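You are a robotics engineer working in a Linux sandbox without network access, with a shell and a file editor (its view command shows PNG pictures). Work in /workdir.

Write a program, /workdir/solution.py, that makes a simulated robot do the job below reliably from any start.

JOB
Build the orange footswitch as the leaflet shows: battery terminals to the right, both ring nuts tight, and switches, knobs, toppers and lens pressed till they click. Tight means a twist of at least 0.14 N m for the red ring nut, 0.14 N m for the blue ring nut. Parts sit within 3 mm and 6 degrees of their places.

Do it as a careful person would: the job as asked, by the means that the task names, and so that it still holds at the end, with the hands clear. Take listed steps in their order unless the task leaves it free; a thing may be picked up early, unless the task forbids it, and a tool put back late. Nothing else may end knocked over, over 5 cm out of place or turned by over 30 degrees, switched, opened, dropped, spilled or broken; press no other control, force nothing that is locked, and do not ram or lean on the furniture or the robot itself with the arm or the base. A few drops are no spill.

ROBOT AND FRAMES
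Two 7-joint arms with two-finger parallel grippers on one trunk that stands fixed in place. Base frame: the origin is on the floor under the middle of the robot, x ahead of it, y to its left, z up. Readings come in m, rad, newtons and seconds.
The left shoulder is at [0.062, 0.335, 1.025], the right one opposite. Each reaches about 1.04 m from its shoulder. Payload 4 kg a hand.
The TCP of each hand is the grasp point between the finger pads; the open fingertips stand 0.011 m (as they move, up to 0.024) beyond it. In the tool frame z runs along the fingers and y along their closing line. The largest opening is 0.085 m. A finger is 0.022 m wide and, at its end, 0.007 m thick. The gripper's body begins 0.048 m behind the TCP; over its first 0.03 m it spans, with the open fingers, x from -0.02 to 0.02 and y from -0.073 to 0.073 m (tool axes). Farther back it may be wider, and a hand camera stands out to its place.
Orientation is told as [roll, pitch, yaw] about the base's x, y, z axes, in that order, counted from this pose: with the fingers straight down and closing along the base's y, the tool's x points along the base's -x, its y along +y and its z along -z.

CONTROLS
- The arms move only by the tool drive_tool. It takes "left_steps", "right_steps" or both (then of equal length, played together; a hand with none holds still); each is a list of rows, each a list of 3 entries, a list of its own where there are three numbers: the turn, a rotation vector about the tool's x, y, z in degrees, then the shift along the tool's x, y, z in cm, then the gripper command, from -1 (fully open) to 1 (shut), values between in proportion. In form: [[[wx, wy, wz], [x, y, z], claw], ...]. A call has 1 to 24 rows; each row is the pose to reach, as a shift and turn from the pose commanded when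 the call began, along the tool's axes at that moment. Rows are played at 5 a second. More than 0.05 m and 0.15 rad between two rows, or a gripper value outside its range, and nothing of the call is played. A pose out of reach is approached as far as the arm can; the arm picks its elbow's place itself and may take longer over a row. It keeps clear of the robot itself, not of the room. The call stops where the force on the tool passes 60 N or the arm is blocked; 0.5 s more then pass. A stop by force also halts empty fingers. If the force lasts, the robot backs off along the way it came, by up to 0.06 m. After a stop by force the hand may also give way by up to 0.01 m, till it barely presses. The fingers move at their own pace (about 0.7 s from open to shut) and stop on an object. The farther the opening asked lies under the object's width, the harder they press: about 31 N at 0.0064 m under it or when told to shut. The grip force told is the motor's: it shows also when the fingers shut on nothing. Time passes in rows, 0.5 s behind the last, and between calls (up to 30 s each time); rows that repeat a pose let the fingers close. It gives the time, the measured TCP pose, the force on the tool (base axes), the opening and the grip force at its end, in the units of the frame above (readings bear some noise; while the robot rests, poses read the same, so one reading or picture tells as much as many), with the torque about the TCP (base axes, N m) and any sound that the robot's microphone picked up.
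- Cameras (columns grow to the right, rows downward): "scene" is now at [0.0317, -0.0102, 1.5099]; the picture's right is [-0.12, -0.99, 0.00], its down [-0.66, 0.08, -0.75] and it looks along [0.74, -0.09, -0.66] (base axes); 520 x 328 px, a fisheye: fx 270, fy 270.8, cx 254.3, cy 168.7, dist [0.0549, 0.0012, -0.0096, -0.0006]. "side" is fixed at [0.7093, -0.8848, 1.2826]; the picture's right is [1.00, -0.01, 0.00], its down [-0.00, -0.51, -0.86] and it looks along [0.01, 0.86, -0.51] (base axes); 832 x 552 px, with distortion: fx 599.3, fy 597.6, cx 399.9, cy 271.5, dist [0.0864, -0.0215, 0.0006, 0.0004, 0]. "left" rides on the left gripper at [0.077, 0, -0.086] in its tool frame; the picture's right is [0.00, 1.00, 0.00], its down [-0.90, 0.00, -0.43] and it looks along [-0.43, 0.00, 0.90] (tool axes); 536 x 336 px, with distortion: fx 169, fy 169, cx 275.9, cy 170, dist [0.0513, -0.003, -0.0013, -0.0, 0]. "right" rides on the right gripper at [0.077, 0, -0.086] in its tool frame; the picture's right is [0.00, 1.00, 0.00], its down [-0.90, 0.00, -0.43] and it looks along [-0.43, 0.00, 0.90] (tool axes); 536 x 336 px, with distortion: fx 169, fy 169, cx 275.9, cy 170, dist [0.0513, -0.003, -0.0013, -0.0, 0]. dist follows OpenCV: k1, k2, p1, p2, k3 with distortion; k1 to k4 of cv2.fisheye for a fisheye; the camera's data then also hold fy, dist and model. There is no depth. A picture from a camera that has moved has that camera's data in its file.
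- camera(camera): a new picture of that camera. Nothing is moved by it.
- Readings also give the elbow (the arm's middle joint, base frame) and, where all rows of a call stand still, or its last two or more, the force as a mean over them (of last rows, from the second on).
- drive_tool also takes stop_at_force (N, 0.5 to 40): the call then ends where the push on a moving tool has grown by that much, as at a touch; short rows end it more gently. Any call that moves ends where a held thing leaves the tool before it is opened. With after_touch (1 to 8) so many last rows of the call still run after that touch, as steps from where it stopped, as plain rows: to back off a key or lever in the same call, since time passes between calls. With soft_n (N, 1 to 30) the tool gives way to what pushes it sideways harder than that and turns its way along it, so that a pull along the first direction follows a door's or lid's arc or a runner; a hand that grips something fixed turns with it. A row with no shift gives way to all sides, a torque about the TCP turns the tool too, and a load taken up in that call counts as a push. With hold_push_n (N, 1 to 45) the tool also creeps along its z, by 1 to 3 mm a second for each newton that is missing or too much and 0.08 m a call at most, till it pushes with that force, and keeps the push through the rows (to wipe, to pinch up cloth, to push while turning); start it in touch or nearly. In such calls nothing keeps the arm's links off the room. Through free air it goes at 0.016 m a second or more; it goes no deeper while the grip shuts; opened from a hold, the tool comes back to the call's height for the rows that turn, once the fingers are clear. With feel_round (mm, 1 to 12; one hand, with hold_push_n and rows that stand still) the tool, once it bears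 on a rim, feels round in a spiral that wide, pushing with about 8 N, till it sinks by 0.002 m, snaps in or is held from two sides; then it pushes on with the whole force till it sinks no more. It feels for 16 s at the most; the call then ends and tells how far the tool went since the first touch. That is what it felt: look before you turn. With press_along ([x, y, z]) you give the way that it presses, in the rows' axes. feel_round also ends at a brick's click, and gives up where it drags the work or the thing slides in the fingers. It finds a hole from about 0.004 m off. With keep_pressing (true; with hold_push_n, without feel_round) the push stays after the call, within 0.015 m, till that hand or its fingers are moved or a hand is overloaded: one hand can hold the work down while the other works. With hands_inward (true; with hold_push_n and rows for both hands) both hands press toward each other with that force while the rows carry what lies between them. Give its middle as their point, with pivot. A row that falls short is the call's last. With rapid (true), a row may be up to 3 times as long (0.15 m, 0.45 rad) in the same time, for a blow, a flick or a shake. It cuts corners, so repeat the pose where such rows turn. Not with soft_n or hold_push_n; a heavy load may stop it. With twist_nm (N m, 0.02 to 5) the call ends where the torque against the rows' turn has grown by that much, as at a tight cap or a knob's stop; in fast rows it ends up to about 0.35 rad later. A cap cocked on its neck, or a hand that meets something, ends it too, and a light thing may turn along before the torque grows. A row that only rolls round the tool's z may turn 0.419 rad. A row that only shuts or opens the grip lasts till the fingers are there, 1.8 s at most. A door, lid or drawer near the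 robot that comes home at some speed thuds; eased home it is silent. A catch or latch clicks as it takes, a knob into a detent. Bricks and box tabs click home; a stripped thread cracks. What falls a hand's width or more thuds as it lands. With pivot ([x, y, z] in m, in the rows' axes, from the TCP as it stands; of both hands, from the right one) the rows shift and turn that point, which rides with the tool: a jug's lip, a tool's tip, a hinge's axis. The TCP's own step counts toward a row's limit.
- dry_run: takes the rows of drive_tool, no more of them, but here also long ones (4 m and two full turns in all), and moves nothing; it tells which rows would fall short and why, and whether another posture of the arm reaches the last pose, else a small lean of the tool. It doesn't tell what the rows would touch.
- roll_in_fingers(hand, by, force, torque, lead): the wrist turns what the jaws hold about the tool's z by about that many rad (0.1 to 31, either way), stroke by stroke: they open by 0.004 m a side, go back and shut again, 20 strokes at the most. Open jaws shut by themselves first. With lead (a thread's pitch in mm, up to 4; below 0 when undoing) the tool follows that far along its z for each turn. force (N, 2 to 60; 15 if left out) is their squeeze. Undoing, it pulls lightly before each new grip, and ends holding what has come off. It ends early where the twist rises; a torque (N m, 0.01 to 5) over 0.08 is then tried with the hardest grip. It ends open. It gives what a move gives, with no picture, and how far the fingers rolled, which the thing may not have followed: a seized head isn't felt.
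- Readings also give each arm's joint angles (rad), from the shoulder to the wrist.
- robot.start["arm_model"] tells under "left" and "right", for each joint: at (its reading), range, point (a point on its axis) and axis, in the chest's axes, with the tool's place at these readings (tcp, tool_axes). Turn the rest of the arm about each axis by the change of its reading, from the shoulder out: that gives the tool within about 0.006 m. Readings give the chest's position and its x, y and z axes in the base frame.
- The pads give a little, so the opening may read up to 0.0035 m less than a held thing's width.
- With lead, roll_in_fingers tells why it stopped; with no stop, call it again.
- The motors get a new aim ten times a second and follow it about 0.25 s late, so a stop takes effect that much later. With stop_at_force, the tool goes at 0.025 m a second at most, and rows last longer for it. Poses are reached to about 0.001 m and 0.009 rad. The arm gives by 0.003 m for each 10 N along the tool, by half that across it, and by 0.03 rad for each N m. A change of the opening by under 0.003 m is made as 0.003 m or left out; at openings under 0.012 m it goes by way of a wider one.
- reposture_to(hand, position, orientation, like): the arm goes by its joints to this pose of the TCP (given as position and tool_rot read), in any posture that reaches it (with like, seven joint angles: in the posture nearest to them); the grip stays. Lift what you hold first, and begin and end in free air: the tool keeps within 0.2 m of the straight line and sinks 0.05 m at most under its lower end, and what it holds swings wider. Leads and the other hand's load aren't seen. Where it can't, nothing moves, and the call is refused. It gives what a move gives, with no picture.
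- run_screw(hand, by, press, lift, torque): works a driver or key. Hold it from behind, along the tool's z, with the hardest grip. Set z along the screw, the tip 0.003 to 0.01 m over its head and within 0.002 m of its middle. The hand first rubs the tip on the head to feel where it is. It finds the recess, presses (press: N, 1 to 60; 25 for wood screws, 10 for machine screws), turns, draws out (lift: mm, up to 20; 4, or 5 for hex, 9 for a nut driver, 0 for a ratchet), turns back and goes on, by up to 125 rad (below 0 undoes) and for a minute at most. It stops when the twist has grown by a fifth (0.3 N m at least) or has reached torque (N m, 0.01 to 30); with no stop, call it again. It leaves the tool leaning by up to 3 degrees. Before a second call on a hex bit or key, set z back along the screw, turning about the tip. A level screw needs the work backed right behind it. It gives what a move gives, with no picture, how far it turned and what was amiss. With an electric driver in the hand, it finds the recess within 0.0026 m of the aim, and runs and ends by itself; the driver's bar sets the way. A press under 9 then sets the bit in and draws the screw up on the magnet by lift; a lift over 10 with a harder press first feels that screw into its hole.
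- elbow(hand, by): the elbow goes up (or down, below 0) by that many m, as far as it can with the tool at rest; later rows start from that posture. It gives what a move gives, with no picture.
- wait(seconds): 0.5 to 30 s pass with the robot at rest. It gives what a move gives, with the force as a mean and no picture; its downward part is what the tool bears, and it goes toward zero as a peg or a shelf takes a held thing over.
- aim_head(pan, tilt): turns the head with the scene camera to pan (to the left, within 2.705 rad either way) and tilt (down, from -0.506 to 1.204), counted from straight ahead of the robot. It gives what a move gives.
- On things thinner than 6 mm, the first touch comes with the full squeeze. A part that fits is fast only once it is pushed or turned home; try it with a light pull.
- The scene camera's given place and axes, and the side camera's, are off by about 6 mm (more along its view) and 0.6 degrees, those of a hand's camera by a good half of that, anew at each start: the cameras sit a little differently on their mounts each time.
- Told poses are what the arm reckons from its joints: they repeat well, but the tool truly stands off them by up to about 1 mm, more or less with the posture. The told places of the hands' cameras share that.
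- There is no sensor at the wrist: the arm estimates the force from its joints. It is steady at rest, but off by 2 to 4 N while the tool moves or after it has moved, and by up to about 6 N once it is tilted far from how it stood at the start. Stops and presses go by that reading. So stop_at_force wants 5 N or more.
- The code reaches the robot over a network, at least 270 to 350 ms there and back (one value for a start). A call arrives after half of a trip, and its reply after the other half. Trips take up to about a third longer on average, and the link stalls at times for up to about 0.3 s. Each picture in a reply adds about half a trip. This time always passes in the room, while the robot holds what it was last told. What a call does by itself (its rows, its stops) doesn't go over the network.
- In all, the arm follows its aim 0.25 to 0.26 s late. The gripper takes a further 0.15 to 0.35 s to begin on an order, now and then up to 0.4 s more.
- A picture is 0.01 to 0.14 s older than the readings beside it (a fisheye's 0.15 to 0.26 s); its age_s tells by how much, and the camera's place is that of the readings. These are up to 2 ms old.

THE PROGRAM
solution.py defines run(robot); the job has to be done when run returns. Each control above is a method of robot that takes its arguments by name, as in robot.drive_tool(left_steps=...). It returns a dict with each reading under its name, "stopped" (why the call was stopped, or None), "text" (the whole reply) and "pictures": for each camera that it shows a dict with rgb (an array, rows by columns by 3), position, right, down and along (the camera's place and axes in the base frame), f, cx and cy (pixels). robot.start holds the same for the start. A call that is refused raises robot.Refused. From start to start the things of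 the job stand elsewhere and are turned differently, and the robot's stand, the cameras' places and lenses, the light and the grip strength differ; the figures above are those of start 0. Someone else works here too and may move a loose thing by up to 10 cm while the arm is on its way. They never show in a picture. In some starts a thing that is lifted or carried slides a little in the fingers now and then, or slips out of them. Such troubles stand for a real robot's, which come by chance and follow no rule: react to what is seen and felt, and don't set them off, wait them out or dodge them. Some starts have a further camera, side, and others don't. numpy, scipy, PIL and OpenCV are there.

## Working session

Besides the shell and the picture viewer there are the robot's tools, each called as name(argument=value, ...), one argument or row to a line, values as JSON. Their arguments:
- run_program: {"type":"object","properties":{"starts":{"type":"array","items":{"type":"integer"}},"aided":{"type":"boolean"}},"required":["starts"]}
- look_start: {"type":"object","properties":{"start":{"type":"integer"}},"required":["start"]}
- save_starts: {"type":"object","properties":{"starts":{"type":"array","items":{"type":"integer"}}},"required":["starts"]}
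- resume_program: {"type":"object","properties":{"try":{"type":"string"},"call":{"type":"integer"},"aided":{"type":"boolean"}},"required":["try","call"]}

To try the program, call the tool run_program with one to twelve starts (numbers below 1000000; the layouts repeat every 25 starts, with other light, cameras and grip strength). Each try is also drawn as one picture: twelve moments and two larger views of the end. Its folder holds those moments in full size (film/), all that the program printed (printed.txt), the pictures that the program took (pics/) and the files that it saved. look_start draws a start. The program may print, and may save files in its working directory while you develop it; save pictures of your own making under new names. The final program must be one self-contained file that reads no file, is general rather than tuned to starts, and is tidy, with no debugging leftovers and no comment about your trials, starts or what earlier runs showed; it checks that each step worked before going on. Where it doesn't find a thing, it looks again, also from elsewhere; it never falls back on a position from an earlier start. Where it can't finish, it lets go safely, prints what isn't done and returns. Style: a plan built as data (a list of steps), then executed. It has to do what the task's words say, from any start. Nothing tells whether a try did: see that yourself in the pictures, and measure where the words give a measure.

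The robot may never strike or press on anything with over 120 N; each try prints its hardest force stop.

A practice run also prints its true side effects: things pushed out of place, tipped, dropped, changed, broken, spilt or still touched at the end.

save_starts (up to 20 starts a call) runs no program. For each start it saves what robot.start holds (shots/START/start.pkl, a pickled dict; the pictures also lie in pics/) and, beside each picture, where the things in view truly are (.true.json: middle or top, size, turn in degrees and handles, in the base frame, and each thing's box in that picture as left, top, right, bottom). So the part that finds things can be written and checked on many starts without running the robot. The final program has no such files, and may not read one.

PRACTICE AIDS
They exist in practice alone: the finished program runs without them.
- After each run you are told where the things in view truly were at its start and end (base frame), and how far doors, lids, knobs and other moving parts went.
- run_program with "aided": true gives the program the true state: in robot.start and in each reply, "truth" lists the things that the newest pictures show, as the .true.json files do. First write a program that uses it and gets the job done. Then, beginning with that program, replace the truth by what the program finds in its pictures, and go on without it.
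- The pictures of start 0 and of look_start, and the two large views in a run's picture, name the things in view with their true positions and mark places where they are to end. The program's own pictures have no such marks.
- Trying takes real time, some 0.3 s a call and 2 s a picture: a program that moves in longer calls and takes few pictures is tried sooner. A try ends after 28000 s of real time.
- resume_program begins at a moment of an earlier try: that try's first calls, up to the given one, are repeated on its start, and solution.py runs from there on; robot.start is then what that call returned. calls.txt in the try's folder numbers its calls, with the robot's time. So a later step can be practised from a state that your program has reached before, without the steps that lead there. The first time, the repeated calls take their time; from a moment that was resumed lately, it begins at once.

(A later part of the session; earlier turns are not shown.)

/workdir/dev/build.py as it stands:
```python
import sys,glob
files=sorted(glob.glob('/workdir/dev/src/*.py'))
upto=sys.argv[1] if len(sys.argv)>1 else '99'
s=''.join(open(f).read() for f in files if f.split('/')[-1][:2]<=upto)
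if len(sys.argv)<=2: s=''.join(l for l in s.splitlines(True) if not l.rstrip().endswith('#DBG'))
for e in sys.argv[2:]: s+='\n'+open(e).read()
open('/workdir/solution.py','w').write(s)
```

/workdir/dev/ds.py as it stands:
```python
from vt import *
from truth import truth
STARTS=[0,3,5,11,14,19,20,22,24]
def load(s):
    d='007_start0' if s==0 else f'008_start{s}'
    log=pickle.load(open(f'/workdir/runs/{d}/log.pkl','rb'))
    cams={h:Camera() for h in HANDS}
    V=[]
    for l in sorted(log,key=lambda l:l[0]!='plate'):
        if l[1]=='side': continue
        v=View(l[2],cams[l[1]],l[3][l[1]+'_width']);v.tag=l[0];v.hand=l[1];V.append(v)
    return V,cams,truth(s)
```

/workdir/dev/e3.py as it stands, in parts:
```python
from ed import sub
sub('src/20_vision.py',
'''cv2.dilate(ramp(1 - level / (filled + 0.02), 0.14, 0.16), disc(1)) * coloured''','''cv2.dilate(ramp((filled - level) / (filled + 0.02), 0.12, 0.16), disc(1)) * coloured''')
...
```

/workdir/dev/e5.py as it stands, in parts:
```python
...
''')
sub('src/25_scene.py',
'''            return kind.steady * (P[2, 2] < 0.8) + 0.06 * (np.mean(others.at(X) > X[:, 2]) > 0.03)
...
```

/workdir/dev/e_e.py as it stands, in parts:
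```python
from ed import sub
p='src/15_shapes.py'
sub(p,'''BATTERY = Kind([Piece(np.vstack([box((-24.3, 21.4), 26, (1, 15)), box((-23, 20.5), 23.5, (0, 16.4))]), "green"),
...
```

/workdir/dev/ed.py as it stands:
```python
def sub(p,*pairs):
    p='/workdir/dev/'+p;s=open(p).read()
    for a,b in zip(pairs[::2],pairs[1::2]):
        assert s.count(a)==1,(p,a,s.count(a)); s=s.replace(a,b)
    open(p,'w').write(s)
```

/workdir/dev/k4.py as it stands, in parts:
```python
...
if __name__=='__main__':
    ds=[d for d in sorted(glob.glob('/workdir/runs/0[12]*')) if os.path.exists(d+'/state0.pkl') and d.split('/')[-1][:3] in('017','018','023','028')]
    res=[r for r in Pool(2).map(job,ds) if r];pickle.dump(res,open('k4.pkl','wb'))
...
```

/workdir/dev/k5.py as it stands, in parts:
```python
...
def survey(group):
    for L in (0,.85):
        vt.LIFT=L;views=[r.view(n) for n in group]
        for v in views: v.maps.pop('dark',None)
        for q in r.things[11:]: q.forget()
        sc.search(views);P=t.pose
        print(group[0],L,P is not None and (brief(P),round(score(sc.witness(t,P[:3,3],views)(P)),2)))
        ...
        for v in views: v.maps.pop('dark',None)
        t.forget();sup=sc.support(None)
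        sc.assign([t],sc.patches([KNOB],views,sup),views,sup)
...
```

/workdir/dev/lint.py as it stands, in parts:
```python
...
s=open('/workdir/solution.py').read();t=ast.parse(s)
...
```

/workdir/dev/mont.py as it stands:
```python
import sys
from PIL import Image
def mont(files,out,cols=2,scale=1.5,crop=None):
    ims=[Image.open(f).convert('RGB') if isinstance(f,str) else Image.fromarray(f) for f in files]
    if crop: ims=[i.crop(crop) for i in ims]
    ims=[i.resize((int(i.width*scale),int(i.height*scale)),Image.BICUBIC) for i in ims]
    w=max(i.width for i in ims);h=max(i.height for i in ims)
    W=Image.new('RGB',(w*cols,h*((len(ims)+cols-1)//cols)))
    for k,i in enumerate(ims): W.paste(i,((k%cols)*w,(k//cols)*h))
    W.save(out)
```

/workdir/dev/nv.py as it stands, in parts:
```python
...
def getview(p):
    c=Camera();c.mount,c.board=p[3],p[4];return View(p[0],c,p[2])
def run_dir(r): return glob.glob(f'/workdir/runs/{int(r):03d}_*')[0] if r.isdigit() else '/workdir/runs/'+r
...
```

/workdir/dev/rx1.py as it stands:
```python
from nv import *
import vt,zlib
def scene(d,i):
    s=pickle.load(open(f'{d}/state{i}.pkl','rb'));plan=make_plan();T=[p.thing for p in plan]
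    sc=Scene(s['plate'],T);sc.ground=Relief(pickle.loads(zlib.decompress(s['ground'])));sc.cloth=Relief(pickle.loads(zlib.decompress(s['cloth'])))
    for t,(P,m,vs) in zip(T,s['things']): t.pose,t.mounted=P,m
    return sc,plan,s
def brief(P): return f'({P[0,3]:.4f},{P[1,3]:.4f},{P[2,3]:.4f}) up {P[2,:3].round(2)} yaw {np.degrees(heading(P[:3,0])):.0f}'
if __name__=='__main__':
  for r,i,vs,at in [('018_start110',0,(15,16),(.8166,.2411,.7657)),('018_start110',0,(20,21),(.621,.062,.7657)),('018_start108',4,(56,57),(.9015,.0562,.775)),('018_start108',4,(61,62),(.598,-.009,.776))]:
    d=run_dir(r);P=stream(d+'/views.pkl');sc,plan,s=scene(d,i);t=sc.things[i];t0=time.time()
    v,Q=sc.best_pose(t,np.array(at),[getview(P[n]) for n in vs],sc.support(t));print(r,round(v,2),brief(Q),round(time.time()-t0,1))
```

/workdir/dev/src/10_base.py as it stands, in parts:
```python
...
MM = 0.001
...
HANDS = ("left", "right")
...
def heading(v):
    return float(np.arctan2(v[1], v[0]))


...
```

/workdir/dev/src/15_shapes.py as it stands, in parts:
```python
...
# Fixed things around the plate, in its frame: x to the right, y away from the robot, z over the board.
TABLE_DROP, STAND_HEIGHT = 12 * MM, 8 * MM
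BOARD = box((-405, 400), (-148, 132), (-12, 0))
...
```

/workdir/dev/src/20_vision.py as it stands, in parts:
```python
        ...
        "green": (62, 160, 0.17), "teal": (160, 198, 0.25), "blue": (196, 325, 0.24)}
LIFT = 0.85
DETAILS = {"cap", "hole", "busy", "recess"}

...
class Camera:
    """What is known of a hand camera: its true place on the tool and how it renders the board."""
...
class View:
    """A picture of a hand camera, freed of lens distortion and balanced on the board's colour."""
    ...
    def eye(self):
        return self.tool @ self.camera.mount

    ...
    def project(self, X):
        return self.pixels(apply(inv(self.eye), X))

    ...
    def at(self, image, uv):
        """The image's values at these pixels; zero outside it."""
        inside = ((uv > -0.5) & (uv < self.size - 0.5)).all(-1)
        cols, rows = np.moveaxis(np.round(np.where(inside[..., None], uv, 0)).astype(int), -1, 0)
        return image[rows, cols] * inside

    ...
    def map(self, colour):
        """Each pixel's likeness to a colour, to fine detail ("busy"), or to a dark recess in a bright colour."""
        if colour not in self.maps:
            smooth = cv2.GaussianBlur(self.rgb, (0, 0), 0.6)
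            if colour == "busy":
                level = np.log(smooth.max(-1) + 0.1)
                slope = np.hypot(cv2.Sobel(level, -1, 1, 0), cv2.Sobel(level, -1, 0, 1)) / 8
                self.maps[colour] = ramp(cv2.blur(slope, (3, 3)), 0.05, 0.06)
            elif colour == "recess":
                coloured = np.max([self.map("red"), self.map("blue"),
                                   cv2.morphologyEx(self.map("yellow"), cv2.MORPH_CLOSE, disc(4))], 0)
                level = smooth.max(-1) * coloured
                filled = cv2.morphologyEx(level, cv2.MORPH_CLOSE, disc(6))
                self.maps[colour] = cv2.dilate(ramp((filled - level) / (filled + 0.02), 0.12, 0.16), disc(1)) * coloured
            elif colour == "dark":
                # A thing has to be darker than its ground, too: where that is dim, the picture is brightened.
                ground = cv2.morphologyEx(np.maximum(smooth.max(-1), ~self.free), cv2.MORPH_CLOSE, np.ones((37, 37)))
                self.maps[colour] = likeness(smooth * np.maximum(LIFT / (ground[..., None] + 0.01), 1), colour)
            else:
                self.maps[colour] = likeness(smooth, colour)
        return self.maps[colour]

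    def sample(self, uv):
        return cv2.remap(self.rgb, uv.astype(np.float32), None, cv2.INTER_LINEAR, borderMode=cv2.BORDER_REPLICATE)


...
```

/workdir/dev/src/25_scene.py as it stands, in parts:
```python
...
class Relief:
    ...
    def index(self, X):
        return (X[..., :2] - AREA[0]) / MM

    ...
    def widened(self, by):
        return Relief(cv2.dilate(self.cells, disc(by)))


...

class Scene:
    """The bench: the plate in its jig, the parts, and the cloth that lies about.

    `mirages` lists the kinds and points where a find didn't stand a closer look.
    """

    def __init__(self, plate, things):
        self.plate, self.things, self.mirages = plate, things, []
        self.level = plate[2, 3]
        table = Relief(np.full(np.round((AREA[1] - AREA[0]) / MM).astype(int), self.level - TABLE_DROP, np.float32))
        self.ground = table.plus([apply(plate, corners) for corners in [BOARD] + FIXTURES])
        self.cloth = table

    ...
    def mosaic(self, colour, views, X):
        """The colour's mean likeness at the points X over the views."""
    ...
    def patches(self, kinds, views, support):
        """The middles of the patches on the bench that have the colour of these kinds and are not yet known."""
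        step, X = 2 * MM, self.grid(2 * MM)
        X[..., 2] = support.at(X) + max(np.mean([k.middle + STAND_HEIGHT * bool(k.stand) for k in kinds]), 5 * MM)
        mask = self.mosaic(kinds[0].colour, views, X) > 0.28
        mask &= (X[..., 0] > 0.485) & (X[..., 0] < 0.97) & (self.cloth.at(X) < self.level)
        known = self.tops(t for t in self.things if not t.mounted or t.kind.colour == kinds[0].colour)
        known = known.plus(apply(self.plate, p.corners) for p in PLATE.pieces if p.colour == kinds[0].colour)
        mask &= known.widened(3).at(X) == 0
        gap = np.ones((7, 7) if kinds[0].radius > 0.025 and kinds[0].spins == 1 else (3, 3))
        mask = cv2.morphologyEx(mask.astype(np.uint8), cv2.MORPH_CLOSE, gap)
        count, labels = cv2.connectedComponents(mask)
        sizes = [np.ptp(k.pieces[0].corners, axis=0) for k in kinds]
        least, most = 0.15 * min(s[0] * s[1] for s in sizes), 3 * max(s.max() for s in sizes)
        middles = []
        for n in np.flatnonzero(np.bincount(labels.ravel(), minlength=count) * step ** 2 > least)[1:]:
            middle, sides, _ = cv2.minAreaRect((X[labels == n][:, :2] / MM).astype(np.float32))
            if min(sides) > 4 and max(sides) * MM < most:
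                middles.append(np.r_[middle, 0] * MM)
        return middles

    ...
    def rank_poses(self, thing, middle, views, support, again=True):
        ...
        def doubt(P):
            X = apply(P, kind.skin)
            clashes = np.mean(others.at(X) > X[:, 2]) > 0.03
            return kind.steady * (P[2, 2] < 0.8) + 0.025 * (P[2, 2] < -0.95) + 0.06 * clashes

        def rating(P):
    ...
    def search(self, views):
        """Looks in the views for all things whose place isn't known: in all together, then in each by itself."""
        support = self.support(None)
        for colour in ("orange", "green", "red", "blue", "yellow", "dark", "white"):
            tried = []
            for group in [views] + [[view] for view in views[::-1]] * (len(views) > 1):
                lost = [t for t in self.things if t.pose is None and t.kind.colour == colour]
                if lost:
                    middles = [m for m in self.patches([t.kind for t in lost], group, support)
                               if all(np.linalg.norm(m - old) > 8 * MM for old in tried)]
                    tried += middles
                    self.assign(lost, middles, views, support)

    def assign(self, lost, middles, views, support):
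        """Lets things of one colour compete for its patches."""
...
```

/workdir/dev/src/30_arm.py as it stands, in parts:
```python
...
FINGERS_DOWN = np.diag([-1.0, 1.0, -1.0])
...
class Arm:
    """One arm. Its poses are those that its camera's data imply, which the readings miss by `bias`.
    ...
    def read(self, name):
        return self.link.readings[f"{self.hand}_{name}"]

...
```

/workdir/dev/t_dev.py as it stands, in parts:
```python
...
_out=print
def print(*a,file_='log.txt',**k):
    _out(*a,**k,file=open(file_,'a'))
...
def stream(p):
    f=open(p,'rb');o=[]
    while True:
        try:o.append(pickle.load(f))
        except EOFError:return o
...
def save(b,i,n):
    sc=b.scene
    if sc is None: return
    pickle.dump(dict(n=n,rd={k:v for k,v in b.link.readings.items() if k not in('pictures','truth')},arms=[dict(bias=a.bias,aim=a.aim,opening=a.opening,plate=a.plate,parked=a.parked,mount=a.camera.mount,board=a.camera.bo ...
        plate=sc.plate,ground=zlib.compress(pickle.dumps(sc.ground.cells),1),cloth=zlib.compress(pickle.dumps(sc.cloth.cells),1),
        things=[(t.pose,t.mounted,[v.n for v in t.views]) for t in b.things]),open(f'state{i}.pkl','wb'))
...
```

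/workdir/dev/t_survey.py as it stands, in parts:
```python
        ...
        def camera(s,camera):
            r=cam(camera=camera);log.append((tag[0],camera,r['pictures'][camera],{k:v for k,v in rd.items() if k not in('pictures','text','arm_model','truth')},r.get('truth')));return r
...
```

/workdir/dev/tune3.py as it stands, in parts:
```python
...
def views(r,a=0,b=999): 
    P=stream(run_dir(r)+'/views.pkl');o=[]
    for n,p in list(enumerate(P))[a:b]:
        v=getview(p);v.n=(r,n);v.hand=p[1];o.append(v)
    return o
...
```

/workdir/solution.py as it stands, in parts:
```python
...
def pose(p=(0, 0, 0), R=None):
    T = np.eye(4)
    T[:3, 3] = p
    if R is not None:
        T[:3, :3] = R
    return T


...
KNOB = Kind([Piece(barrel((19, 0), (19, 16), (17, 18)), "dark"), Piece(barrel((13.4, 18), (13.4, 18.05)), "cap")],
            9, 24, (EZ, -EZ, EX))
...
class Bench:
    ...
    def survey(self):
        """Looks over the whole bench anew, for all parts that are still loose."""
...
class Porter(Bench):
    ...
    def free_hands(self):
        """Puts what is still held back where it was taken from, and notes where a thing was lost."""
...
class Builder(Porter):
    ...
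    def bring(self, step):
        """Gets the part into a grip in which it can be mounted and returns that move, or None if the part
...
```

View /workdir/dev/a.png

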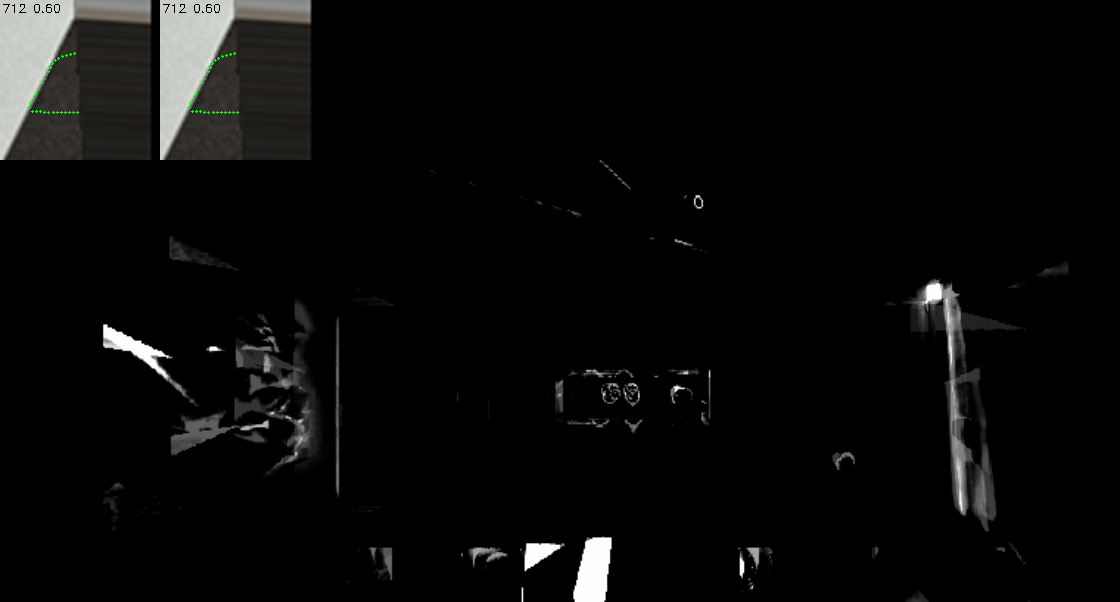

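```bash
cd /workdir/dev; cat > k7.py <<'EOF'
from rx1 import *
import os
out=[]
for d in sorted(glob.glob('/workdir/runs/028*'))+sorted(glob.glob('/workdir/runs/017*'))[:14]:
    if not os.path.exists(d+'/state0.pkl'): continue
    P=stream(d+'/views.pkl');sc,plan,s=scene(d,0);es=[]
    for p in P[1:15]:
        c=Camera();c.mount,c.board=s['arms'][HANDS.index(p[1])]['mount'],p[4];v=View(p[0],c,p[2])
        if not .6<v.eye[0,3]<.66: continue
        x=np.arange(.43,.53,.001);y=v.eye[1,3]+np.linspace(-.04,.04,9)
        X=np.stack(np.broadcast_arrays(x[:,None],y,sc.level-.012),-1);uv=v.project(X)
        if not v.at(v.free,uv).all(): continue
        c=v.sample(uv).mean(1);g=np.linalg.norm(c[3:]-c[:-3],axis=1);k=np.flatnonzero(g>.06)
        if len(k): es.append(x[k[-1]])
    print(d[-9:],sc.plate[:2,3].round(3),round(np.degrees(heading(sc.plate[:3,0])),1),np.round(np.array(es)-sc.plate[0,3],3).tolist())
EOF
python3 k7.py
```

```text
start8012 [ 0.69 -0.05] -89.9 [-0.208, -0.207, -0.208, -0.207]
start8013 [ 0.7  -0.05] -90.0 [-0.207, -0.207, -0.21, -0.208]
start8014 [ 0.7 -0.1] -89.9 [-0.209, -0.209, -0.209, -0.209, -0.209]
start8015 [ 0.69 -0.1 ] -90.0 [-0.208, -0.209, -0.207, -0.208, -0.208]
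start8016 [ 0.7  -0.05] -89.9 [-0.208, -0.208, -0.209, -0.209]
start8017 [ 0.7  -0.05] -90.0 [-0.208, -0.208, -0.207, -0.207]
start8019 [ 0.7  -0.05] -89.9 [-0.207, -0.207, -0.207, -0.207]
start8020 [ 0.7  -0.05] -89.9 [-0.178, -0.206, -0.208, -0.207]
start8021 [ 0.7  -0.05] -89.8 [-0.207, -0.207, -0.207, -0.207]
start8022 [ 0.7  -0.05] -89.9 [-0.21, -0.21, -0.21, -0.211]
start8024 [ 0.7  -0.05] -89.8 [-0.207, -0.206, -0.208, -0.208]
_start100 [ 0.69 -0.1 ] -89.9 [-0.208, -0.208, -0.207, -0.207, -0.207]
start1007 [ 0.7  -0.05] -90.0 [-0.209, -0.209, -0.209, -0.209]
_start101 [ 0.7 -0.1] -89.9 [-0.21, -0.208, -0.209, -0.208]
_start103 [ 0.7 -0. ] -89.9 [-0.208, -0.208, -0.209, -0.208]
_start106 [ 0.7  -0.05] -89.9 [-0.207, -0.207, -0.207, -0.209]
_start109 [ 0.69 -0.05] -89.8 [-0.208, -0.208, -0.208]
_start112 [ 0.7  -0.05] -89.8 [-0.207, -0.207, -0.207, -0.207]
_start114 [ 0.7 -0.1] -90.0 [-0.209, -0.209, -0.208, -0.208]
_start119 [ 0.7  -0.05] -89.9 [-0.169, -0.209, -0.209, -0.209]
_start122 [ 0.69 -0.05] -89.8 [-0.209, -0.209, -0.208, -0.208]
17_start5 [ 0.7 -0.1] -90.0 [-0.208, -0.208, -0.207, -0.207, -0.207]
```

```bash
cd /workdir/dev; python3 - <<'EOF'
from ed import sub
sub('src/20_vision.py','LIFT = 0.85\n','','np.maximum(LIFT / (ground','np.maximum(0.85 / (ground')
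sub('src/15_shapes.py','TABLE_DROP, STAND_HEIGHT = 12 * MM, 8 * MM','TABLE_DROP, TABLE_FRONT, STAND_HEIGHT = 12 * MM, -209 * MM, 8 * MM')
sub('src/25_scene.py','''        self.level = plate[2, 3]
''','''        self.level, self.front = plate[2, 3], plate[0, 3] + TABLE_FRONT
''','''        mask = self.mosaic(kinds[0].colour, views, X) > 0.28
        mask &= (X[..., 0] > 0.485) & (X[..., 0] < 0.97) & (self.cloth.at(X) < self.level)
''','''        strength = self.mosaic(kinds[0].colour, views, X)
        strength *= (X[..., 0] > self.front + 0.012) & (X[..., 0] < 0.97) & (self.cloth.at(X) < self.level)
''','''        mask &= known.widened(3).at(X) == 0
''','''        strength *= known.widened(3).at(X) == 0
''','''        mask = cv2.morphologyEx(mask.astype(np.uint8), cv2.MORPH_CLOSE, gap)
        count, labels = cv2.connectedComponents(mask)
''','','''        for n in np.flatnonzero(np.bincount(labels.ravel(), minlength=count) * step ** 2 > least)[1:]:
            middle, sides, _ = cv2.minAreaRect((X[labels == n][:, :2] / MM).astype(np.float32))
            if min(sides) > 4 and max(sides) * MM < most:
                middles.append(np.r_[middle, 0] * MM)
''','''        # A patch that is too large may be a thing that touches something else, so its core is tried as well.
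        for threshold in (0.28, 0.6, 0.85):
            mask = cv2.morphologyEx((strength > threshold).astype(np.uint8), cv2.MORPH_CLOSE, gap)
            count, labels = cv2.connectedComponents(mask)
            for n in np.flatnonzero(np.bincount(labels.ravel(), minlength=count) * step ** 2 > least)[1:]:
                middle, sides, _ = cv2.minAreaRect((X[labels == n][:, :2] / MM).astype(np.float32))
                if min(sides) > 4 and max(sides) * MM < most:
                    middles.append(np.r_[middle, 0] * MM)
                    strength[labels == n] = 0
''','''            return kind.steady * (P[2, 2] < 0.8) + 0.025 * (P[2, 2] < -0.95) + 0.06 * clashes
''','''            overhangs = P[0, 3] < self.front + 6 * MM
            return kind.steady * (P[2, 2] < 0.8) + 0.025 * (P[2, 2] < -0.95) + 0.06 * clashes + 0.5 * overhangs
''','''                    middles = [m for m in self.patches([t.kind for t in lost], group, support)
                               if all(np.linalg.norm(m - old) > 8 * MM for old in tried)]
                    tried += middles
                    self.assign(lost, middles, views, support)
''','''                    done, traces = len(tried), [t.trace * [1, 1, 0] for t in lost if t.trace is not None]
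                    for middle in self.patches([t.kind for t in lost], group, support) + traces:
                        if all(np.linalg.norm(middle - old) > 8 * MM for old in tried):
                            tried.append(middle)
                    self.assign(lost, tried[done:], views, support)
''')
EOF
sed -i 's/for L in (0,.85)/for L in (.85,)/' k5.py; sed -i 's/for q in r.things\[11:\]: q.forget()/for q in r.things[11:]: q.forget();q.trace=None/; s/t.forget();sup/t.forget();t.trace=None;sup/' k5.py; python3 k5.py
```

```text
697 0.85 ('(0.8405,-0.5077,0.7546) up [0.99 0.13 0.  ] yaw 92', np.float64(0.85))
757 761 (0.6335,-0.5193,0.7632) up [ 0.85  0.06 -0.52] yaw -109 0.75
847 849 (0.8115,0.3572,0.7547) up [1. 0. 0.] yaw -148 0.69
1009 1011 (0.8144,0.3593,0.7547) up [1. 0. 0.] yaw -151 0.65
1069 1074 (0.6912,-0.5429,0.7547) up [1. 0. 0.] yaw -173 0.0
1141 1143 (0.8126,0.3557,0.7547) up [1. 0. 0.] yaw -146 0.68
1251 1253 (0.8125,0.3582,0.7547) up [1. 0. 0.] yaw -154 0.0
1283 1285 (0.5801,-0.5167,0.7654) up [ 0.88  0.39 -0.27] yaw -92 0.77
1367 1372 (0.7166,-0.5363,0.7547) up [1. 0. 0.] yaw -160 0.0
1409 1411 (0.8083,0.3555,0.7547) up [1. 0. 0.] yaw -150 0.63
1514 1521 (0.6025,-0.5404,0.7547) up [1. 0. 0.] yaw 164 0.67
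1559 1561 (0.8130,0.3574,0.7547) up [1. 0. 0.] yaw -150 0.0
1598 1602 (0.6036,-0.3947,0.7662) up [-0.  0.  1.] yaw -1 0.8
good {0: 0, 0.85: 36} bad {0: 0, 0.85: 12}
```

```bash
cd /workdir/dev; python3 - <<'EOF'
from ed import sub
sub('src/25_scene.py','''                    done, traces = len(tried), [t.trace * [1, 1, 0] for t in lost if t.trace is not None]
                    for middle in self.patches([t.kind for t in lost], group, support) + traces:
                        if all(np.linalg.norm(middle - old) > 8 * MM for old in tried):
                            tried.append(middle)
                    self.assign(lost, tried[done:], views, support)
''','''                    middles = apart_from(tried, self.patches([t.kind for t in lost], group, support), 8 * MM)
                    middles += apart_from(tried + middles, [t.trace for t in lost if t.trace is not None], 0.02)
                    tried += middles
                    self.assign(lost, middles, views, support)
''','''class Scene:
''','''def apart_from(old, points, distance):
    """The points that lie at least this far aside of all the old ones."""
    return [point for point in points if all(np.linalg.norm((point - other)[:2]) > distance for other in old)]


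class Scene:
''','''        """Looks in the views for all things whose place isn't known: in all together, then in each by itself."""
''','''        """Looks for all things whose place isn't known, at the patches of their colour and where they last were:
        in all views together, then in each by itself."""
''')
EOF
cat > x1.py <<'EOF'
def extra(b,plan):
    step=min((s for s in plan if s.thing.kind is KNOB),key=lambda s:s.thing.pose[2,3])
    for n in range(3):
        try:
            if n: b.free_hands();b.survey()
            m=b.bring(step);print('got',m.arm.hand);_out('got it at attempt',n);break
        except Setback as e: print('Setback',e)
EOF
python3 build.py 89 t_dev.py x1.py; printf "RESUME=None\nUPTO=0\n" >> ../solution.py; python3 lint.py | head -3
```

```text
undefined set()
once ['__getattr__']
attrs stored only set()
```

run_program(
  starts=[10014,39,64,89],
  aided=true,
)

```text
start 10014: the program ran to its end; ended at 245 s after 97 calls; force stops 0; side effects: none; picture: runs/033_start10014/film.png
truly, at the start (base frame, m): green battery middle [0.786, 0.255, 0.765], turned -90.0 degrees; nylon washer middle [0.786, -0.29, 0.766], turned -90.0 degrees; nylon washer middle [0.786, -0.37, 0.766], turned -90.0 degrees; circuit card middle [0.681, 0.11, 0.781], turned -90.0 degrees; orange cover middle [0.839, -0.008, 0.774], turned -85.0 degrees; red stomp switch middle [0.747, 0.318, 0.76], turned 90.0 degrees; red ring nut middle [0.698, -0.251, 0.761], turned -7.0 degrees; red switch topper middle [0.626, -0.334, 0.763], turned -170.0 degrees; blue stomp switch middle [0.616, 0.272, 0.767], turned -134.0 degrees; blue ring nut middle [0.733, -0.366, 0.761], turned 110.0 degrees; blue switch topper middle [0.605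, -0.39, 0.763], turned 49.0 degrees; fluted knob middle [0.84, -0.509, 0.754], turned -88.0 degrees; fluted knob middle [0.703, -0.419, 0.766], turned 41.0 degrees; fluted knob middle [0.682, -0.475, 0.766], turned 87.0 degrees; yellow lens middle [0.661, -0.422, 0.763], turned 98.0 degrees; folded teal t-shirt middle [0.707, -0.683, 0.774], turned -89.0 degrees
truly, at the end (base frame, m): green battery middle [0.786, 0.255, 0.765], turned -90.0 degrees; nylon washer middle [0.786, -0.29, 0.766], turned -90.0 degrees; nylon washer middle [0.786, -0.37, 0.766], turned -90.0 degrees; circuit card middle [0.681, 0.11, 0.781], turned -90.0 degrees; orange cover middle [0.839, -0.008, 0.774], turned -85.0 degrees; red stomp switch middle [0.747, 0.318, 0.76], turned 90.0 degrees; red ring nut middle [0.698, -0.251, 0.761], turned -7.0 degrees; red switch topper middle [0.626, -0.334, 0.763], turned -170.0 degrees; blue stomp switch middle [0.616, 0.272, 0.767], turned -134.0 degrees; blue ring nut middle [0.733, -0.366, 0.761], turned 110.0 degrees; blue switch topper middle [0.605, -0.39, 0.763], turned 49.0 degrees; fluted knob middle [0.838, -0.504, 0.754], turned -85.0 degrees; fluted knob middle [0.703, -0.419, 0.766], turned 41.0 degrees; fluted knob middle [0.682, -0.475, 0.766], turned 87.0 degrees; yellow lens middle [0.661, -0.422, 0.763], turned 98.0 degrees; teal t-shirt middle [0.684, 0.441, 0.789], its own corners (two of the hem, then the upper outer ends) [[0.692, 0.348, 0.748], [0.665, 0.452, 0.747], [0.813, 0.361, 0.757], [0.624, 0.372, 0.746]], the middle of its top edge [0.716, 0.552, 0.75], 12% lying open
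got it at attempt 1
done
Setback the fingers met something at the knob

start 39: the program ran to its end; ended at 252 s after 100 calls; force stops 0; side effects: none; picture: runs/033_start39/film.png
truly, at the start (base frame, m): green battery middle [0.786, 0.255, 0.765], turned -90.0 degrees; nylon washer middle [0.786, -0.29, 0.766], turned -90.0 degrees; nylon washer middle [0.786, -0.37, 0.766], turned -90.0 degrees; circuit card middle [0.681, 0.11, 0.781], turned -90.0 degrees; orange cover middle [0.839, -0.008, 0.774], turned -85.0 degrees; red stomp switch middle [0.747, 0.318, 0.76], turned 90.0 degrees; red ring nut middle [0.698, -0.251, 0.761], turned -7.0 degrees; red switch topper middle [0.626, -0.334, 0.763], turned -170.0 degrees; blue stomp switch middle [0.616, 0.272, 0.767], turned -134.0 degrees; blue ring nut middle [0.733, -0.366, 0.761], turned 110.0 degrees; blue switch topper middle [0.605, -0.39, 0.763], turned 49.0 degrees; fluted knob middle [0.84, -0.509, 0.754], turned -88.0 degrees; fluted knob middle [0.703, -0.419, 0.766], turned 41.0 degrees; fluted knob middle [0.682, -0.475, 0.766], turned 87.0 degrees; yellow lens middle [0.661, -0.422, 0.763], turned 98.0 degrees; footswitch plate middle [0.696, -0.1, 0.772], turned -90.0 degrees
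truly, at the end (base frame, m): green battery middle [0.786, 0.255, 0.765], turned -90.0 degrees; nylon washer middle [0.786, -0.29, 0.766], turned -90.0 degrees; nylon washer middle [0.786, -0.37, 0.766], turned -90.0 degrees; circuit card middle [0.681, 0.11, 0.781], turned -90.0 degrees; orange cover middle [0.839, -0.008, 0.774], turned -85.0 degrees; red stomp switch middle [0.747, 0.318, 0.76], turned 90.0 degrees; red ring nut middle [0.698, -0.251, 0.761], turned -7.0 degrees; red switch topper middle [0.626, -0.334, 0.763], turned -170.0 degrees; blue stomp switch middle [0.616, 0.272, 0.767], turned -134.0 degrees; blue ring nut middle [0.733, -0.366, 0.761], turned 110.0 degrees; blue switch topper middle [0.605, -0.39, 0.763], turned 49.0 degrees; fluted knob middle [0.839, -0.502, 0.754], turned -87.0 degrees; fluted knob middle [0.703, -0.419, 0.766], turned 41.0 degrees; fluted knob middle [0.682, -0.475, 0.766], turned 87.0 degrees; yellow lens middle [0.661, -0.422, 0.763], turned 98.0 degrees; teal t-shirt middle [0.684, 0.441, 0.789], its own corners (two of the hem, then the upper outer ends) [[0.692, 0.348, 0.748], [0.665, 0.452, 0.747], [0.813, 0.361, 0.757], [0.624, 0.372, 0.746]], the middle of its top edge [0.716, 0.552, 0.75], 12% lying open
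got it at attempt 1
done
Setback the fingers met something at the knob

start 64: the program ran to its end; ended at 388 s after 152 calls; force stops 0; side effects: none; picture: runs/033_start64/film.png
truly, at the start (base frame, m): green battery middle [0.786, 0.255, 0.765], turned -90.0 degrees; nylon washer middle [0.786, -0.29, 0.766], turned -90.0 degrees; nylon washer middle [0.786, -0.37, 0.766], turned -90.0 degrees; circuit card middle [0.681, 0.11, 0.781], turned -90.0 degrees; orange cover middle [0.839, -0.008, 0.774], turned -85.0 degrees; red stomp switch middle [0.747, 0.318, 0.76], turned 90.0 degrees; red ring nut middle [0.698, -0.251, 0.761], turned -7.0 degrees; red switch topper middle [0.626, -0.334, 0.763], turned -170.0 degrees; blue stomp switch middle [0.616, 0.272, 0.767], turned -134.0 degrees; blue ring nut middle [0.733, -0.366, 0.761], turned 110.0 degrees; blue switch topper middle [0.605, -0.39, 0.763], turned 49.0 degrees; fluted knob middle [0.84, -0.509, 0.754], turned -88.0 degrees; fluted knob middle [0.703, -0.419, 0.766], turned 41.0 degrees; fluted knob middle [0.682, -0.475, 0.766], turned 87.0 degrees; yellow lens middle [0.661, -0.422, 0.763], turned 98.0 degrees; footswitch plate middle [0.696, -0.1, 0.772], turned -90.0 degrees
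truly, at the end (base frame, m): green battery middle [0.786, 0.255, 0.765], turned -90.0 degrees; nylon washer middle [0.786, -0.29, 0.766], turned -90.0 degrees; nylon washer middle [0.786, -0.37, 0.766], turned -90.0 degrees; circuit card middle [0.681, 0.11, 0.781], turned -90.0 degrees; orange cover middle [0.839, -0.008, 0.774], turned -85.0 degrees; red stomp switch middle [0.747, 0.318, 0.76], turned 90.0 degrees; red ring nut middle [0.698, -0.251, 0.761], turned -7.0 degrees; red switch topper middle [0.626, -0.334, 0.763], turned -170.0 degrees; blue stomp switch middle [0.616, 0.272, 0.767], turned -134.0 degrees; blue ring nut middle [0.733, -0.366, 0.761], turned 110.0 degrees; blue switch topper middle [0.605, -0.39, 0.763], turned 49.0 degrees; fluted knob middle [0.839, -0.499, 0.754], turned -95.0 degrees; fluted knob middle [0.703, -0.419, 0.766], turned 41.0 degrees; fluted knob middle [0.682, -0.475, 0.766], turned 87.0 degrees; yellow lens middle [0.661, -0.422, 0.763], turned 98.0 degrees; teal t-shirt middle [0.684, 0.441, 0.789], its own corners (two of the hem, then the upper outer ends) [[0.692, 0.348, 0.748], [0.665, 0.452, 0.747], [0.813, 0.361, 0.757], [0.624, 0.372, 0.746]], the middle of its top edge [0.716, 0.552, 0.75], 12% lying open
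done
Setback the fingers met something at the knob
Setback the fingers met something at the knob
Setback the fingers met something at the knob

start 89: the program ran to its end; ended at 317 s after 143 calls; force stops 0; side effects: none; picture: runs/033_start89/film.png
truly, at the start (base frame, m): green battery middle [0.786, 0.255, 0.765], turned -90.0 degrees; nylon washer middle [0.786, -0.29, 0.766], turned -90.0 degrees; nylon washer middle [0.786, -0.37, 0.766], turned -90.0 degrees; circuit card middle [0.681, 0.11, 0.781], turned -90.0 degrees; orange cover middle [0.839, -0.008, 0.774], turned -85.0 degrees; red stomp switch middle [0.747, 0.318, 0.76], turned 90.0 degrees; red ring nut middle [0.698, -0.251, 0.761], turned -7.0 degrees; red switch topper middle [0.626, -0.334, 0.763], turned -170.0 degrees; blue stomp switch middle [0.616, 0.272, 0.767], turned -134.0 degrees; blue ring nut middle [0.733, -0.366, 0.761], turned 110.0 degrees; blue switch topper middle [0.605, -0.39, 0.763], turned 49.0 degrees; fluted knob middle [0.84, -0.509, 0.754], turned -88.0 degrees; fluted knob middle [0.703, -0.419, 0.766], turned 41.0 degrees; fluted knob middle [0.682, -0.475, 0.766], turned 87.0 degrees; yellow lens middle [0.661, -0.422, 0.763], turned 98.0 degrees
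truly, at the end (base frame, m): green battery middle [0.786, 0.255, 0.765], turned -90.0 degrees; nylon washer middle [0.786, -0.29, 0.766], turned -90.0 degrees; nylon washer middle [0.786, -0.37, 0.766], turned -90.0 degrees; circuit card middle [0.681, 0.11, 0.781], turned -90.0 degrees; orange cover middle [0.839, -0.008, 0.774], turned -85.0 degrees; red stomp switch middle [0.747, 0.318, 0.76], turned 90.0 degrees; red ring nut middle [0.698, -0.251, 0.761], turned -7.0 degrees; red switch topper middle [0.626, -0.334, 0.763], turned -170.0 degrees; blue stomp switch middle [0.616, 0.272, 0.767], turned -134.0 degrees; blue ring nut middle [0.733, -0.366, 0.761], turned 110.0 degrees; blue switch topper middle [0.605, -0.39, 0.763], turned 49.0 degrees; fluted knob middle [0.621, -0.22, 0.766], turned 87.0 degrees; fluted knob middle [0.703, -0.419, 0.766], turned 41.0 degrees; fluted knob middle [0.682, -0.475, 0.766], turned 87.0 degrees; yellow lens middle [0.661, -0.422, 0.763], turned 98.0 degrees; teal t-shirt middle [0.684, 0.441, 0.789], its own corners (two of the hem, then the upper outer ends) [[0.692, 0.348, 0.748], [0.665, 0.452, 0.747], [0.813, 0.361, 0.757], [0.624, 0.372, 0.746]], the middle of its top edge [0.716, 0.552, 0.75], 12% lying open
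got it at attempt 0
done
```

```bash
cd /workdir/runs; for s in 10014 64 89; do echo "== $s"; grep -v "^calib\|survey\|TRUE\|^[a-z ]* (0" 033_start$s/log.txt | cut -c1-130; grep "^move" 033_start$s/log.txt; done; grep -n "stop_at_force=10" 033_start64/replies.txt | cut -c1-260
```

```text
== 10014
examine knob 2 0.91 (0.8407,-0.5090,0.7539) up [0.99 0.15 0.07] yaw 119
examine knob 3 0.89 (0.8399,-0.5092,0.7550) up [0.99 0.13 0.  ] yaw 94
plan cost 29.9 63.1 False
hover 0.71 (0.8397,-0.5094,0.7550) up [0.99 0.13 0.  ] yaw 95 [-0.2 -0.2  0. ]
Setback the fingers met something at the knob
examine knob 2 0.94 (0.6819,-0.4752,0.7665) up [-0.  0.  1.] yaw -7
plan cost 0.0 0.0 True
hover 0.89 (0.6819,-0.4752,0.7665) up [-0.  0.  1.] yaw -8 [-0. -0.  0.]
grip 18.7 [-0.1 -0.  -0. ] [ 0.  -0.3  0. ]
got right
===== end call 97 clock 244.4 real 348 cpu 55 MB 353
move right (0.832,-0.515,0.777) 176/20/-17 False
move right (0.682,-0.475,0.786) 113/0/0 (0.704,-0.072,0.830) 150/0/0
== 64
examine knob 2 0.89 (0.8396,-0.5098,0.7538) up [0.98 0.21 0.06] yaw 110
examine knob 3 0.85 (0.8390,-0.5098,0.7548) up [ 0.99  0.13 -0.  ] yaw 95
plan cost 36.5 70.1 False
hover 0.84 (0.8389,-0.5100,0.7548) up [ 0.99  0.13 -0.  ] yaw 94 [-0.1 -0.1  0. ]
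Setback the fingers met something at the knob
examine knob 2 0.69 (0.8393,-0.4991,0.7539) up [ 0.87  0.35 -0.34] yaw -25
examine knob 3 0.7 (0.8360,-0.5009,0.7579) up [ 0.95 -0.12 -0.28] yaw -17
examine knob 4 0.7 (0.8382,-0.4997,0.7559) up [ 0.89  0.29 -0.36] yaw -42
plan cost 34.6 73.1 False
hover 0.73 (0.8386,-0.4997,0.7559) up [ 0.89  0.29 -0.36] yaw -43 [ 0.3 -0.   0. ]
Setback the fingers met something at the knob
examine knob 2 0.7 (0.8393,-0.5002,0.7536) up [ 0.86  0.26 -0.43] yaw -42
examine knob 3 0.7 (0.8360,-0.5011,0.7577) up [ 0.72 -0.65 -0.25] yaw -67
examine knob 4 0.69 (0.8379,-0.5006,0.7571) up [ 0.82  0.47 -0.33] yaw -27
plan cost 45.4 83.9 False
hover 0.63 (0.8381,-0.5006,0.7571) up [ 0.82  0.47 -0.33] yaw -27 [ 0.2 -0.   0. ]
Setback the fingers met something at the knob
===== end call 152 clock 388.2 real 519 cpu 81 MB 355
move right (0.828,-0.518,0.777) 171/29/-26 False
move right (0.834,-0.489,0.781) 118/41/-3 False
move right (0.837,-0.488,0.778) 128/38/11 False
== 89
examine knob 2 0.91 (0.8420,-0.5093,0.7519) up [1.   0.03 0.05] yaw 156
plan cost 23.2 55.7 False
hover 0.87 (0.8420,-0.5092,0.7519) up [1.   0.03 0.05] yaw 156 [-0.   0.1  0. ]
grip 17.9 [-0.4  0.   1.8] [0. 1. 0.]
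in hand 0.82 0.88 [-0.3  0.  -1.1] [-0.   0.1  0. ] 17.9 [1.01]
   truth fluted knob [ 0.5 -1.4 -0.8] tilt 93 89.9 yaw -178.0 142.4
examine knob 2 0.83 (0.6225,-0.2182,0.7663) up [1. 0. 0.] yaw -1
plan cost 1.8 18.5 False
hover 0.56 (0.6185,-0.2183,0.7663) up [1. 0. 0.] yaw -3 [-4.  -0.1  0. ]
grip 18.4 [-0.  0. -0.] [0.  0.2 0. ]
in hand 0.39 0.4 [ 0.1 -0.   0.2] [-0. -0.  0.] 17.9 [0.49]
   truth fluted knob [0.6 0.2 3.6] tilt 89 0.0 yaw 93.0 89.9
examine knob 2 0.93 (0.6226,-0.2193,0.7663) up [1. 0. 0.] yaw -178
plan cost 1.0 18.7 False
hover 0.75 (0.6255,-0.2193,0.7663) up [1. 0. 0.] yaw -179 [2.9 0.  0. ]
grip 18.4 [-0.  0. -0.] [ 0.  -0.4  0. ]
in hand 0.9 0.92 [0.  0.  0.8] [-0.   0.1 -0. ] 18.4 [1.22]
   truth fluted knob [ 1.2 -0.9  3.1] tilt 0 0.2 yaw 86.0 120.1
examine knob 2 0.88 (0.6211,-0.2198,0.7658) up [-0.  0.  1.] yaw 3
plan cost 0.0 0.0 True
hover 0.85 (0.6212,-0.2198,0.7658) up [-0.  0.  1.] yaw 6 [0.1 0.  0. ]
grip 18.9 [-0.3 -0.  -0. ] [ 0.  -0.4  0. ]
got right
===== end call 143 clock 317.3 real 442 cpu 42 MB 353
move right (0.836,-0.507,0.775) 184/17/9 False
move left (0.608,-0.218,0.785) 359/-30/0 False
move right (0.635,-0.219,0.785) 182/-24/0 False
move right (0.621,-0.220,0.785) 123/0/0 (0.705,-0.100,0.829) 135/0/0
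49:49  right_steps=6 stop_at_force=10 |t 130.2 [0.8316, -0.5272, 0.7959] [-0.44, 0.534, 2.974] [-1.9, -2.7, 4.7] [0.25, 0.25, 0.14] 0.0301 0.5 [0.3959, -0.543, 1.163] [-0.552, 1.241, -0.274, 0.777, -0.447, 0.845, 0.712] stopped in row 6 (right hand): the force
50:50  right_steps=5 stop_at_force=10 |t 131.9 [0.8325, -0.5269, 0.7965] [-0.44, 0.541, 2.972] [-0.6, -1.2, 3.7] [0.3, 0.22, 0.23] 0.0301 0.1 [0.3949, -0.543, 1.1639] [-0.552, 1.239, -0.278, 0.782, -0.449, 0.834, 0.714] stopped in row 4 (right hand): the force
99:99  right_steps=5 stop_at_force=10 |t 255.2 [0.8354, -0.4864, 0.7916] [-0.061, 0.733, 2.056] [-1.0, 0.9, 4.8] [0.17, 0.42, -0.22] 0.0369 0.0 [0.45, -0.2831, 1.1751] [0.134, 1.201, 0.295, 0.911, 0.546, 0.738, -1.494] stopped in row 5 (right hand): the force 
100:100  right_steps=3 stop_at_force=10 |t 256.6 [0.8357, -0.4862, 0.7852] [-0.061, 0.73, 2.056] [-2.1, 2.4, 10.6] [0.0, 0.44, -0.24] 0.0369 0.2 [0.4521, -0.2831, 1.1707] [0.133, 1.211, 0.295, 0.908, 0.543, 0.733, -1.496]
149:149  right_steps=5 stop_at_force=10 |t 381.0 [0.8407, -0.4862, 0.7855] [0.185, 0.672, 2.233] [-1.1, 1.8, 8.0] [0.0, 0.36, -0.02] 0.0387 0.2 [0.4688, -0.2798, 1.112] [0.136, 1.356, 0.436, 0.541, 0.269, 1.066, -1.166]
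```

```bash
cd /workdir/dev; cat pl1.py | head -30; cat > k8.py <<'EOF'
from rx1 import *
import vt
class FakeLink:
    def __init__(s,rd): s.readings=rd
def setup(run,i=0):
    d=run_dir(run);sc,plan,s=scene(d,i);arms=[]
    for h,a in zip(HANDS,s['arms']):
        arm=Arm(FakeLink(s['rd']),h);arm.plate=a['plate'];arm.camera.mount=a['mount'];arms.append(arm)
    return d,sc,plan,arms
def tb(P):
    e=Rotation.from_matrix(P[:3,:3]@FINGERS_DOWN).as_euler('ZYX',degrees=True).round().astype(int)
    return f'({P[0,3]:.3f},{P[1,3]:.3f},{P[2,3]:.3f}) {e[0]%360}/{e[1]}/{e[2]}'
if __name__=='__main__':
    d,sc,plan,arms=setup('033_start64')
    step=min((s for s in plan if s.thing.kind is KNOB),key=lambda s:s.thing.pose[2,3]);t=step.thing
    np.set_printoptions(linewidth=250)
    ys=np.arange(-.49,-.60,-.008)
    print('    ',(ys*1000).round().astype(int))
    for x in np.arange(.87,.77,-.008):
        X=np.c_[np.full(len(ys),x),ys];print(round(x*1000),((np.maximum(sc.cloth.at(X),sc.ground.at(X))-.745)*1000).round().astype(int))
    P=stream(d+'/views.pkl');ims=[]
    for n in (15,16,17,18):
        v=getview(P[n]);im=cv2.resize((np.clip(v.rgb,0,1)*255).astype(np.uint8),None,fx=2,fy=2,interpolation=cv2.INTER_CUBIC)
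        m=((v.project(t.pose[:3,3])+.5)*2);ims.append(cv2.getRectSubPix(im,(400,400),tuple(map(float,m))))
    Image.fromarray(np.hstack(ims)).save('a.png')
EOF
python3 k8.py; cat /workdir/shots/*/pics/*side*.true.json 2>/dev/null | python3 -c "
import sys,re
s=sys.stdin.read();i=s.find('folded teal');print(s[i-20:i+400])"
```

```text
from ds import *
import vt
class FL: pass
def fake_arms(py):
    rd={'chest position':[0,0,1.025]}
    for h in HANDS: rd.update({h+'_position':np.zeros(3),h+'_tool_rot':[0,0,0],h+'_width':.085,h+'_joint angles':[0]*7})
    L=FL();L.readings=rd
    A=[Arm(L,h) for h in HANDS]
    for a in A: a.plate=pose([.696,py,.757])
    return A
NAMES={'battery':'green battery','card':'circuit card','cover':'orange cover','washer':'nylon washer','knob':'fluted knob','lens':'yellow lens'}
def tname(p): return NAMES.get(p) or p.replace('switch','stomp switch').replace('topper','switch topper')
def scene_of(s,plan,rng):
    T=truth(s);py=[t for t in T if t['name']=='circuit card'][0]['centre'][1]-0.21
    sc=Scene(pose([.696,py,.757],turn(-np.pi/2*EZ)),[st.thing for st in plan]);used=[]
    for t in sc.things:
        q=[q for q in T if q['name']==tname(t.name) and not any(q is u for u in used)][0];used.append(q);k=t.kind
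        yaw=q['yaw']*DEG;t.mounted=False
        if q['tilt']<45: R=turn(yaw*EZ)
        elif 'battery' in t.name: R=turn(yaw*EZ)@turn(np.pi/2*EX)
        elif q['tilt']>170: R=turn(np.pi*EX)
        else: R=turn((yaw+rng.integers(4)*np.pi/2)*EZ)@turn(np.pi/2*EY)
        c=np.array([k.corners.min(0),k.corners.max(0)]).mean(0);t.pose=pose(np.array(q['centre'])-R@c,R)
        if k.stand: sc.note_stand(t)
        else: t.pose=sc.ground.rest(k,t.pose)
    sc.cloth=sc.cloth.plus([box((600,830),(py*1e3+450,py*1e3+700),(0,810)),box((560,850),(py*1e3-750,py*1e3-445),(0,785))])
    return sc,py
def desc(T): 
    e=Rotation.from_matrix(T[:3,:3]@FINGERS_DOWN).as_euler('ZYX',degrees=True).round().astype(int);return f'({T[0,3]:.2f},{T[1,3]:.2f}) {e[0]%360}/{e[1]}/{e[2]}'
def one(s):
     [-490 -498 -506 -514 -522 -530 -538 -546 -554 -562 -570 -578 -586 -594]
870 [ 0  0  0  0  0  0  0  0 12 12 12 12 12 12]
862 [ 0  0  0  0  0  0  0  0 24 24 24 24 24 24]
854 [ 0  0  0  0  0  0  0 24 36 24 24 24 24 24]
846 [ 0  0  0  0  0  0  0 36 36 36 36 36 36 48]
838 [ 0  0  0  0  0  0  0 36 48 48 48 48 60 60]
830 [ 0  0  0  0  0  0  0 48 48 48 48 60 60 60]
822 [12 12  0  0  0  0  0 60 60 60 60 72 72 72]
814 [12 12  0  0  0  0  0 60 60 60 72 72 72 72]
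806 [12 12  0  0  0  0  0 72 72 72 84 84 84 84]
798 [12 12  0  0  0  0  0 84 84 84 84 84 84 84]
790 [12 12  0  0  0  0  0 84 84 84 84 84 84 84]
782 [12 12  0  0  0  0  0 84 84 84 84 84 84 84]
774 [12 12  0  0  0  0  0 84 84 84 84 84 84 84]
7, 416]}, {"name": "folded teal t-shirt", "centre": [0.707, -0.632, 0.774], "size": [0.286, 0.372, 0.02], "yaw": -89.0, "tilt": 0, "foot_top_z": [0.765, 0.784], "box": [297, 447, 648, 556]}]}{"time_s": 0.0, "things": [{"name": "green battery", "centre": [0.804, 0.33, 0.765], "size": [0.049, 0.026, 0.017], "yaw": -126.0, "tilt": 0, "foot_top_z": [0.757, 0.774], "box": [333, 189, 348, 204]}, {"name": "nylon washer", "c
```

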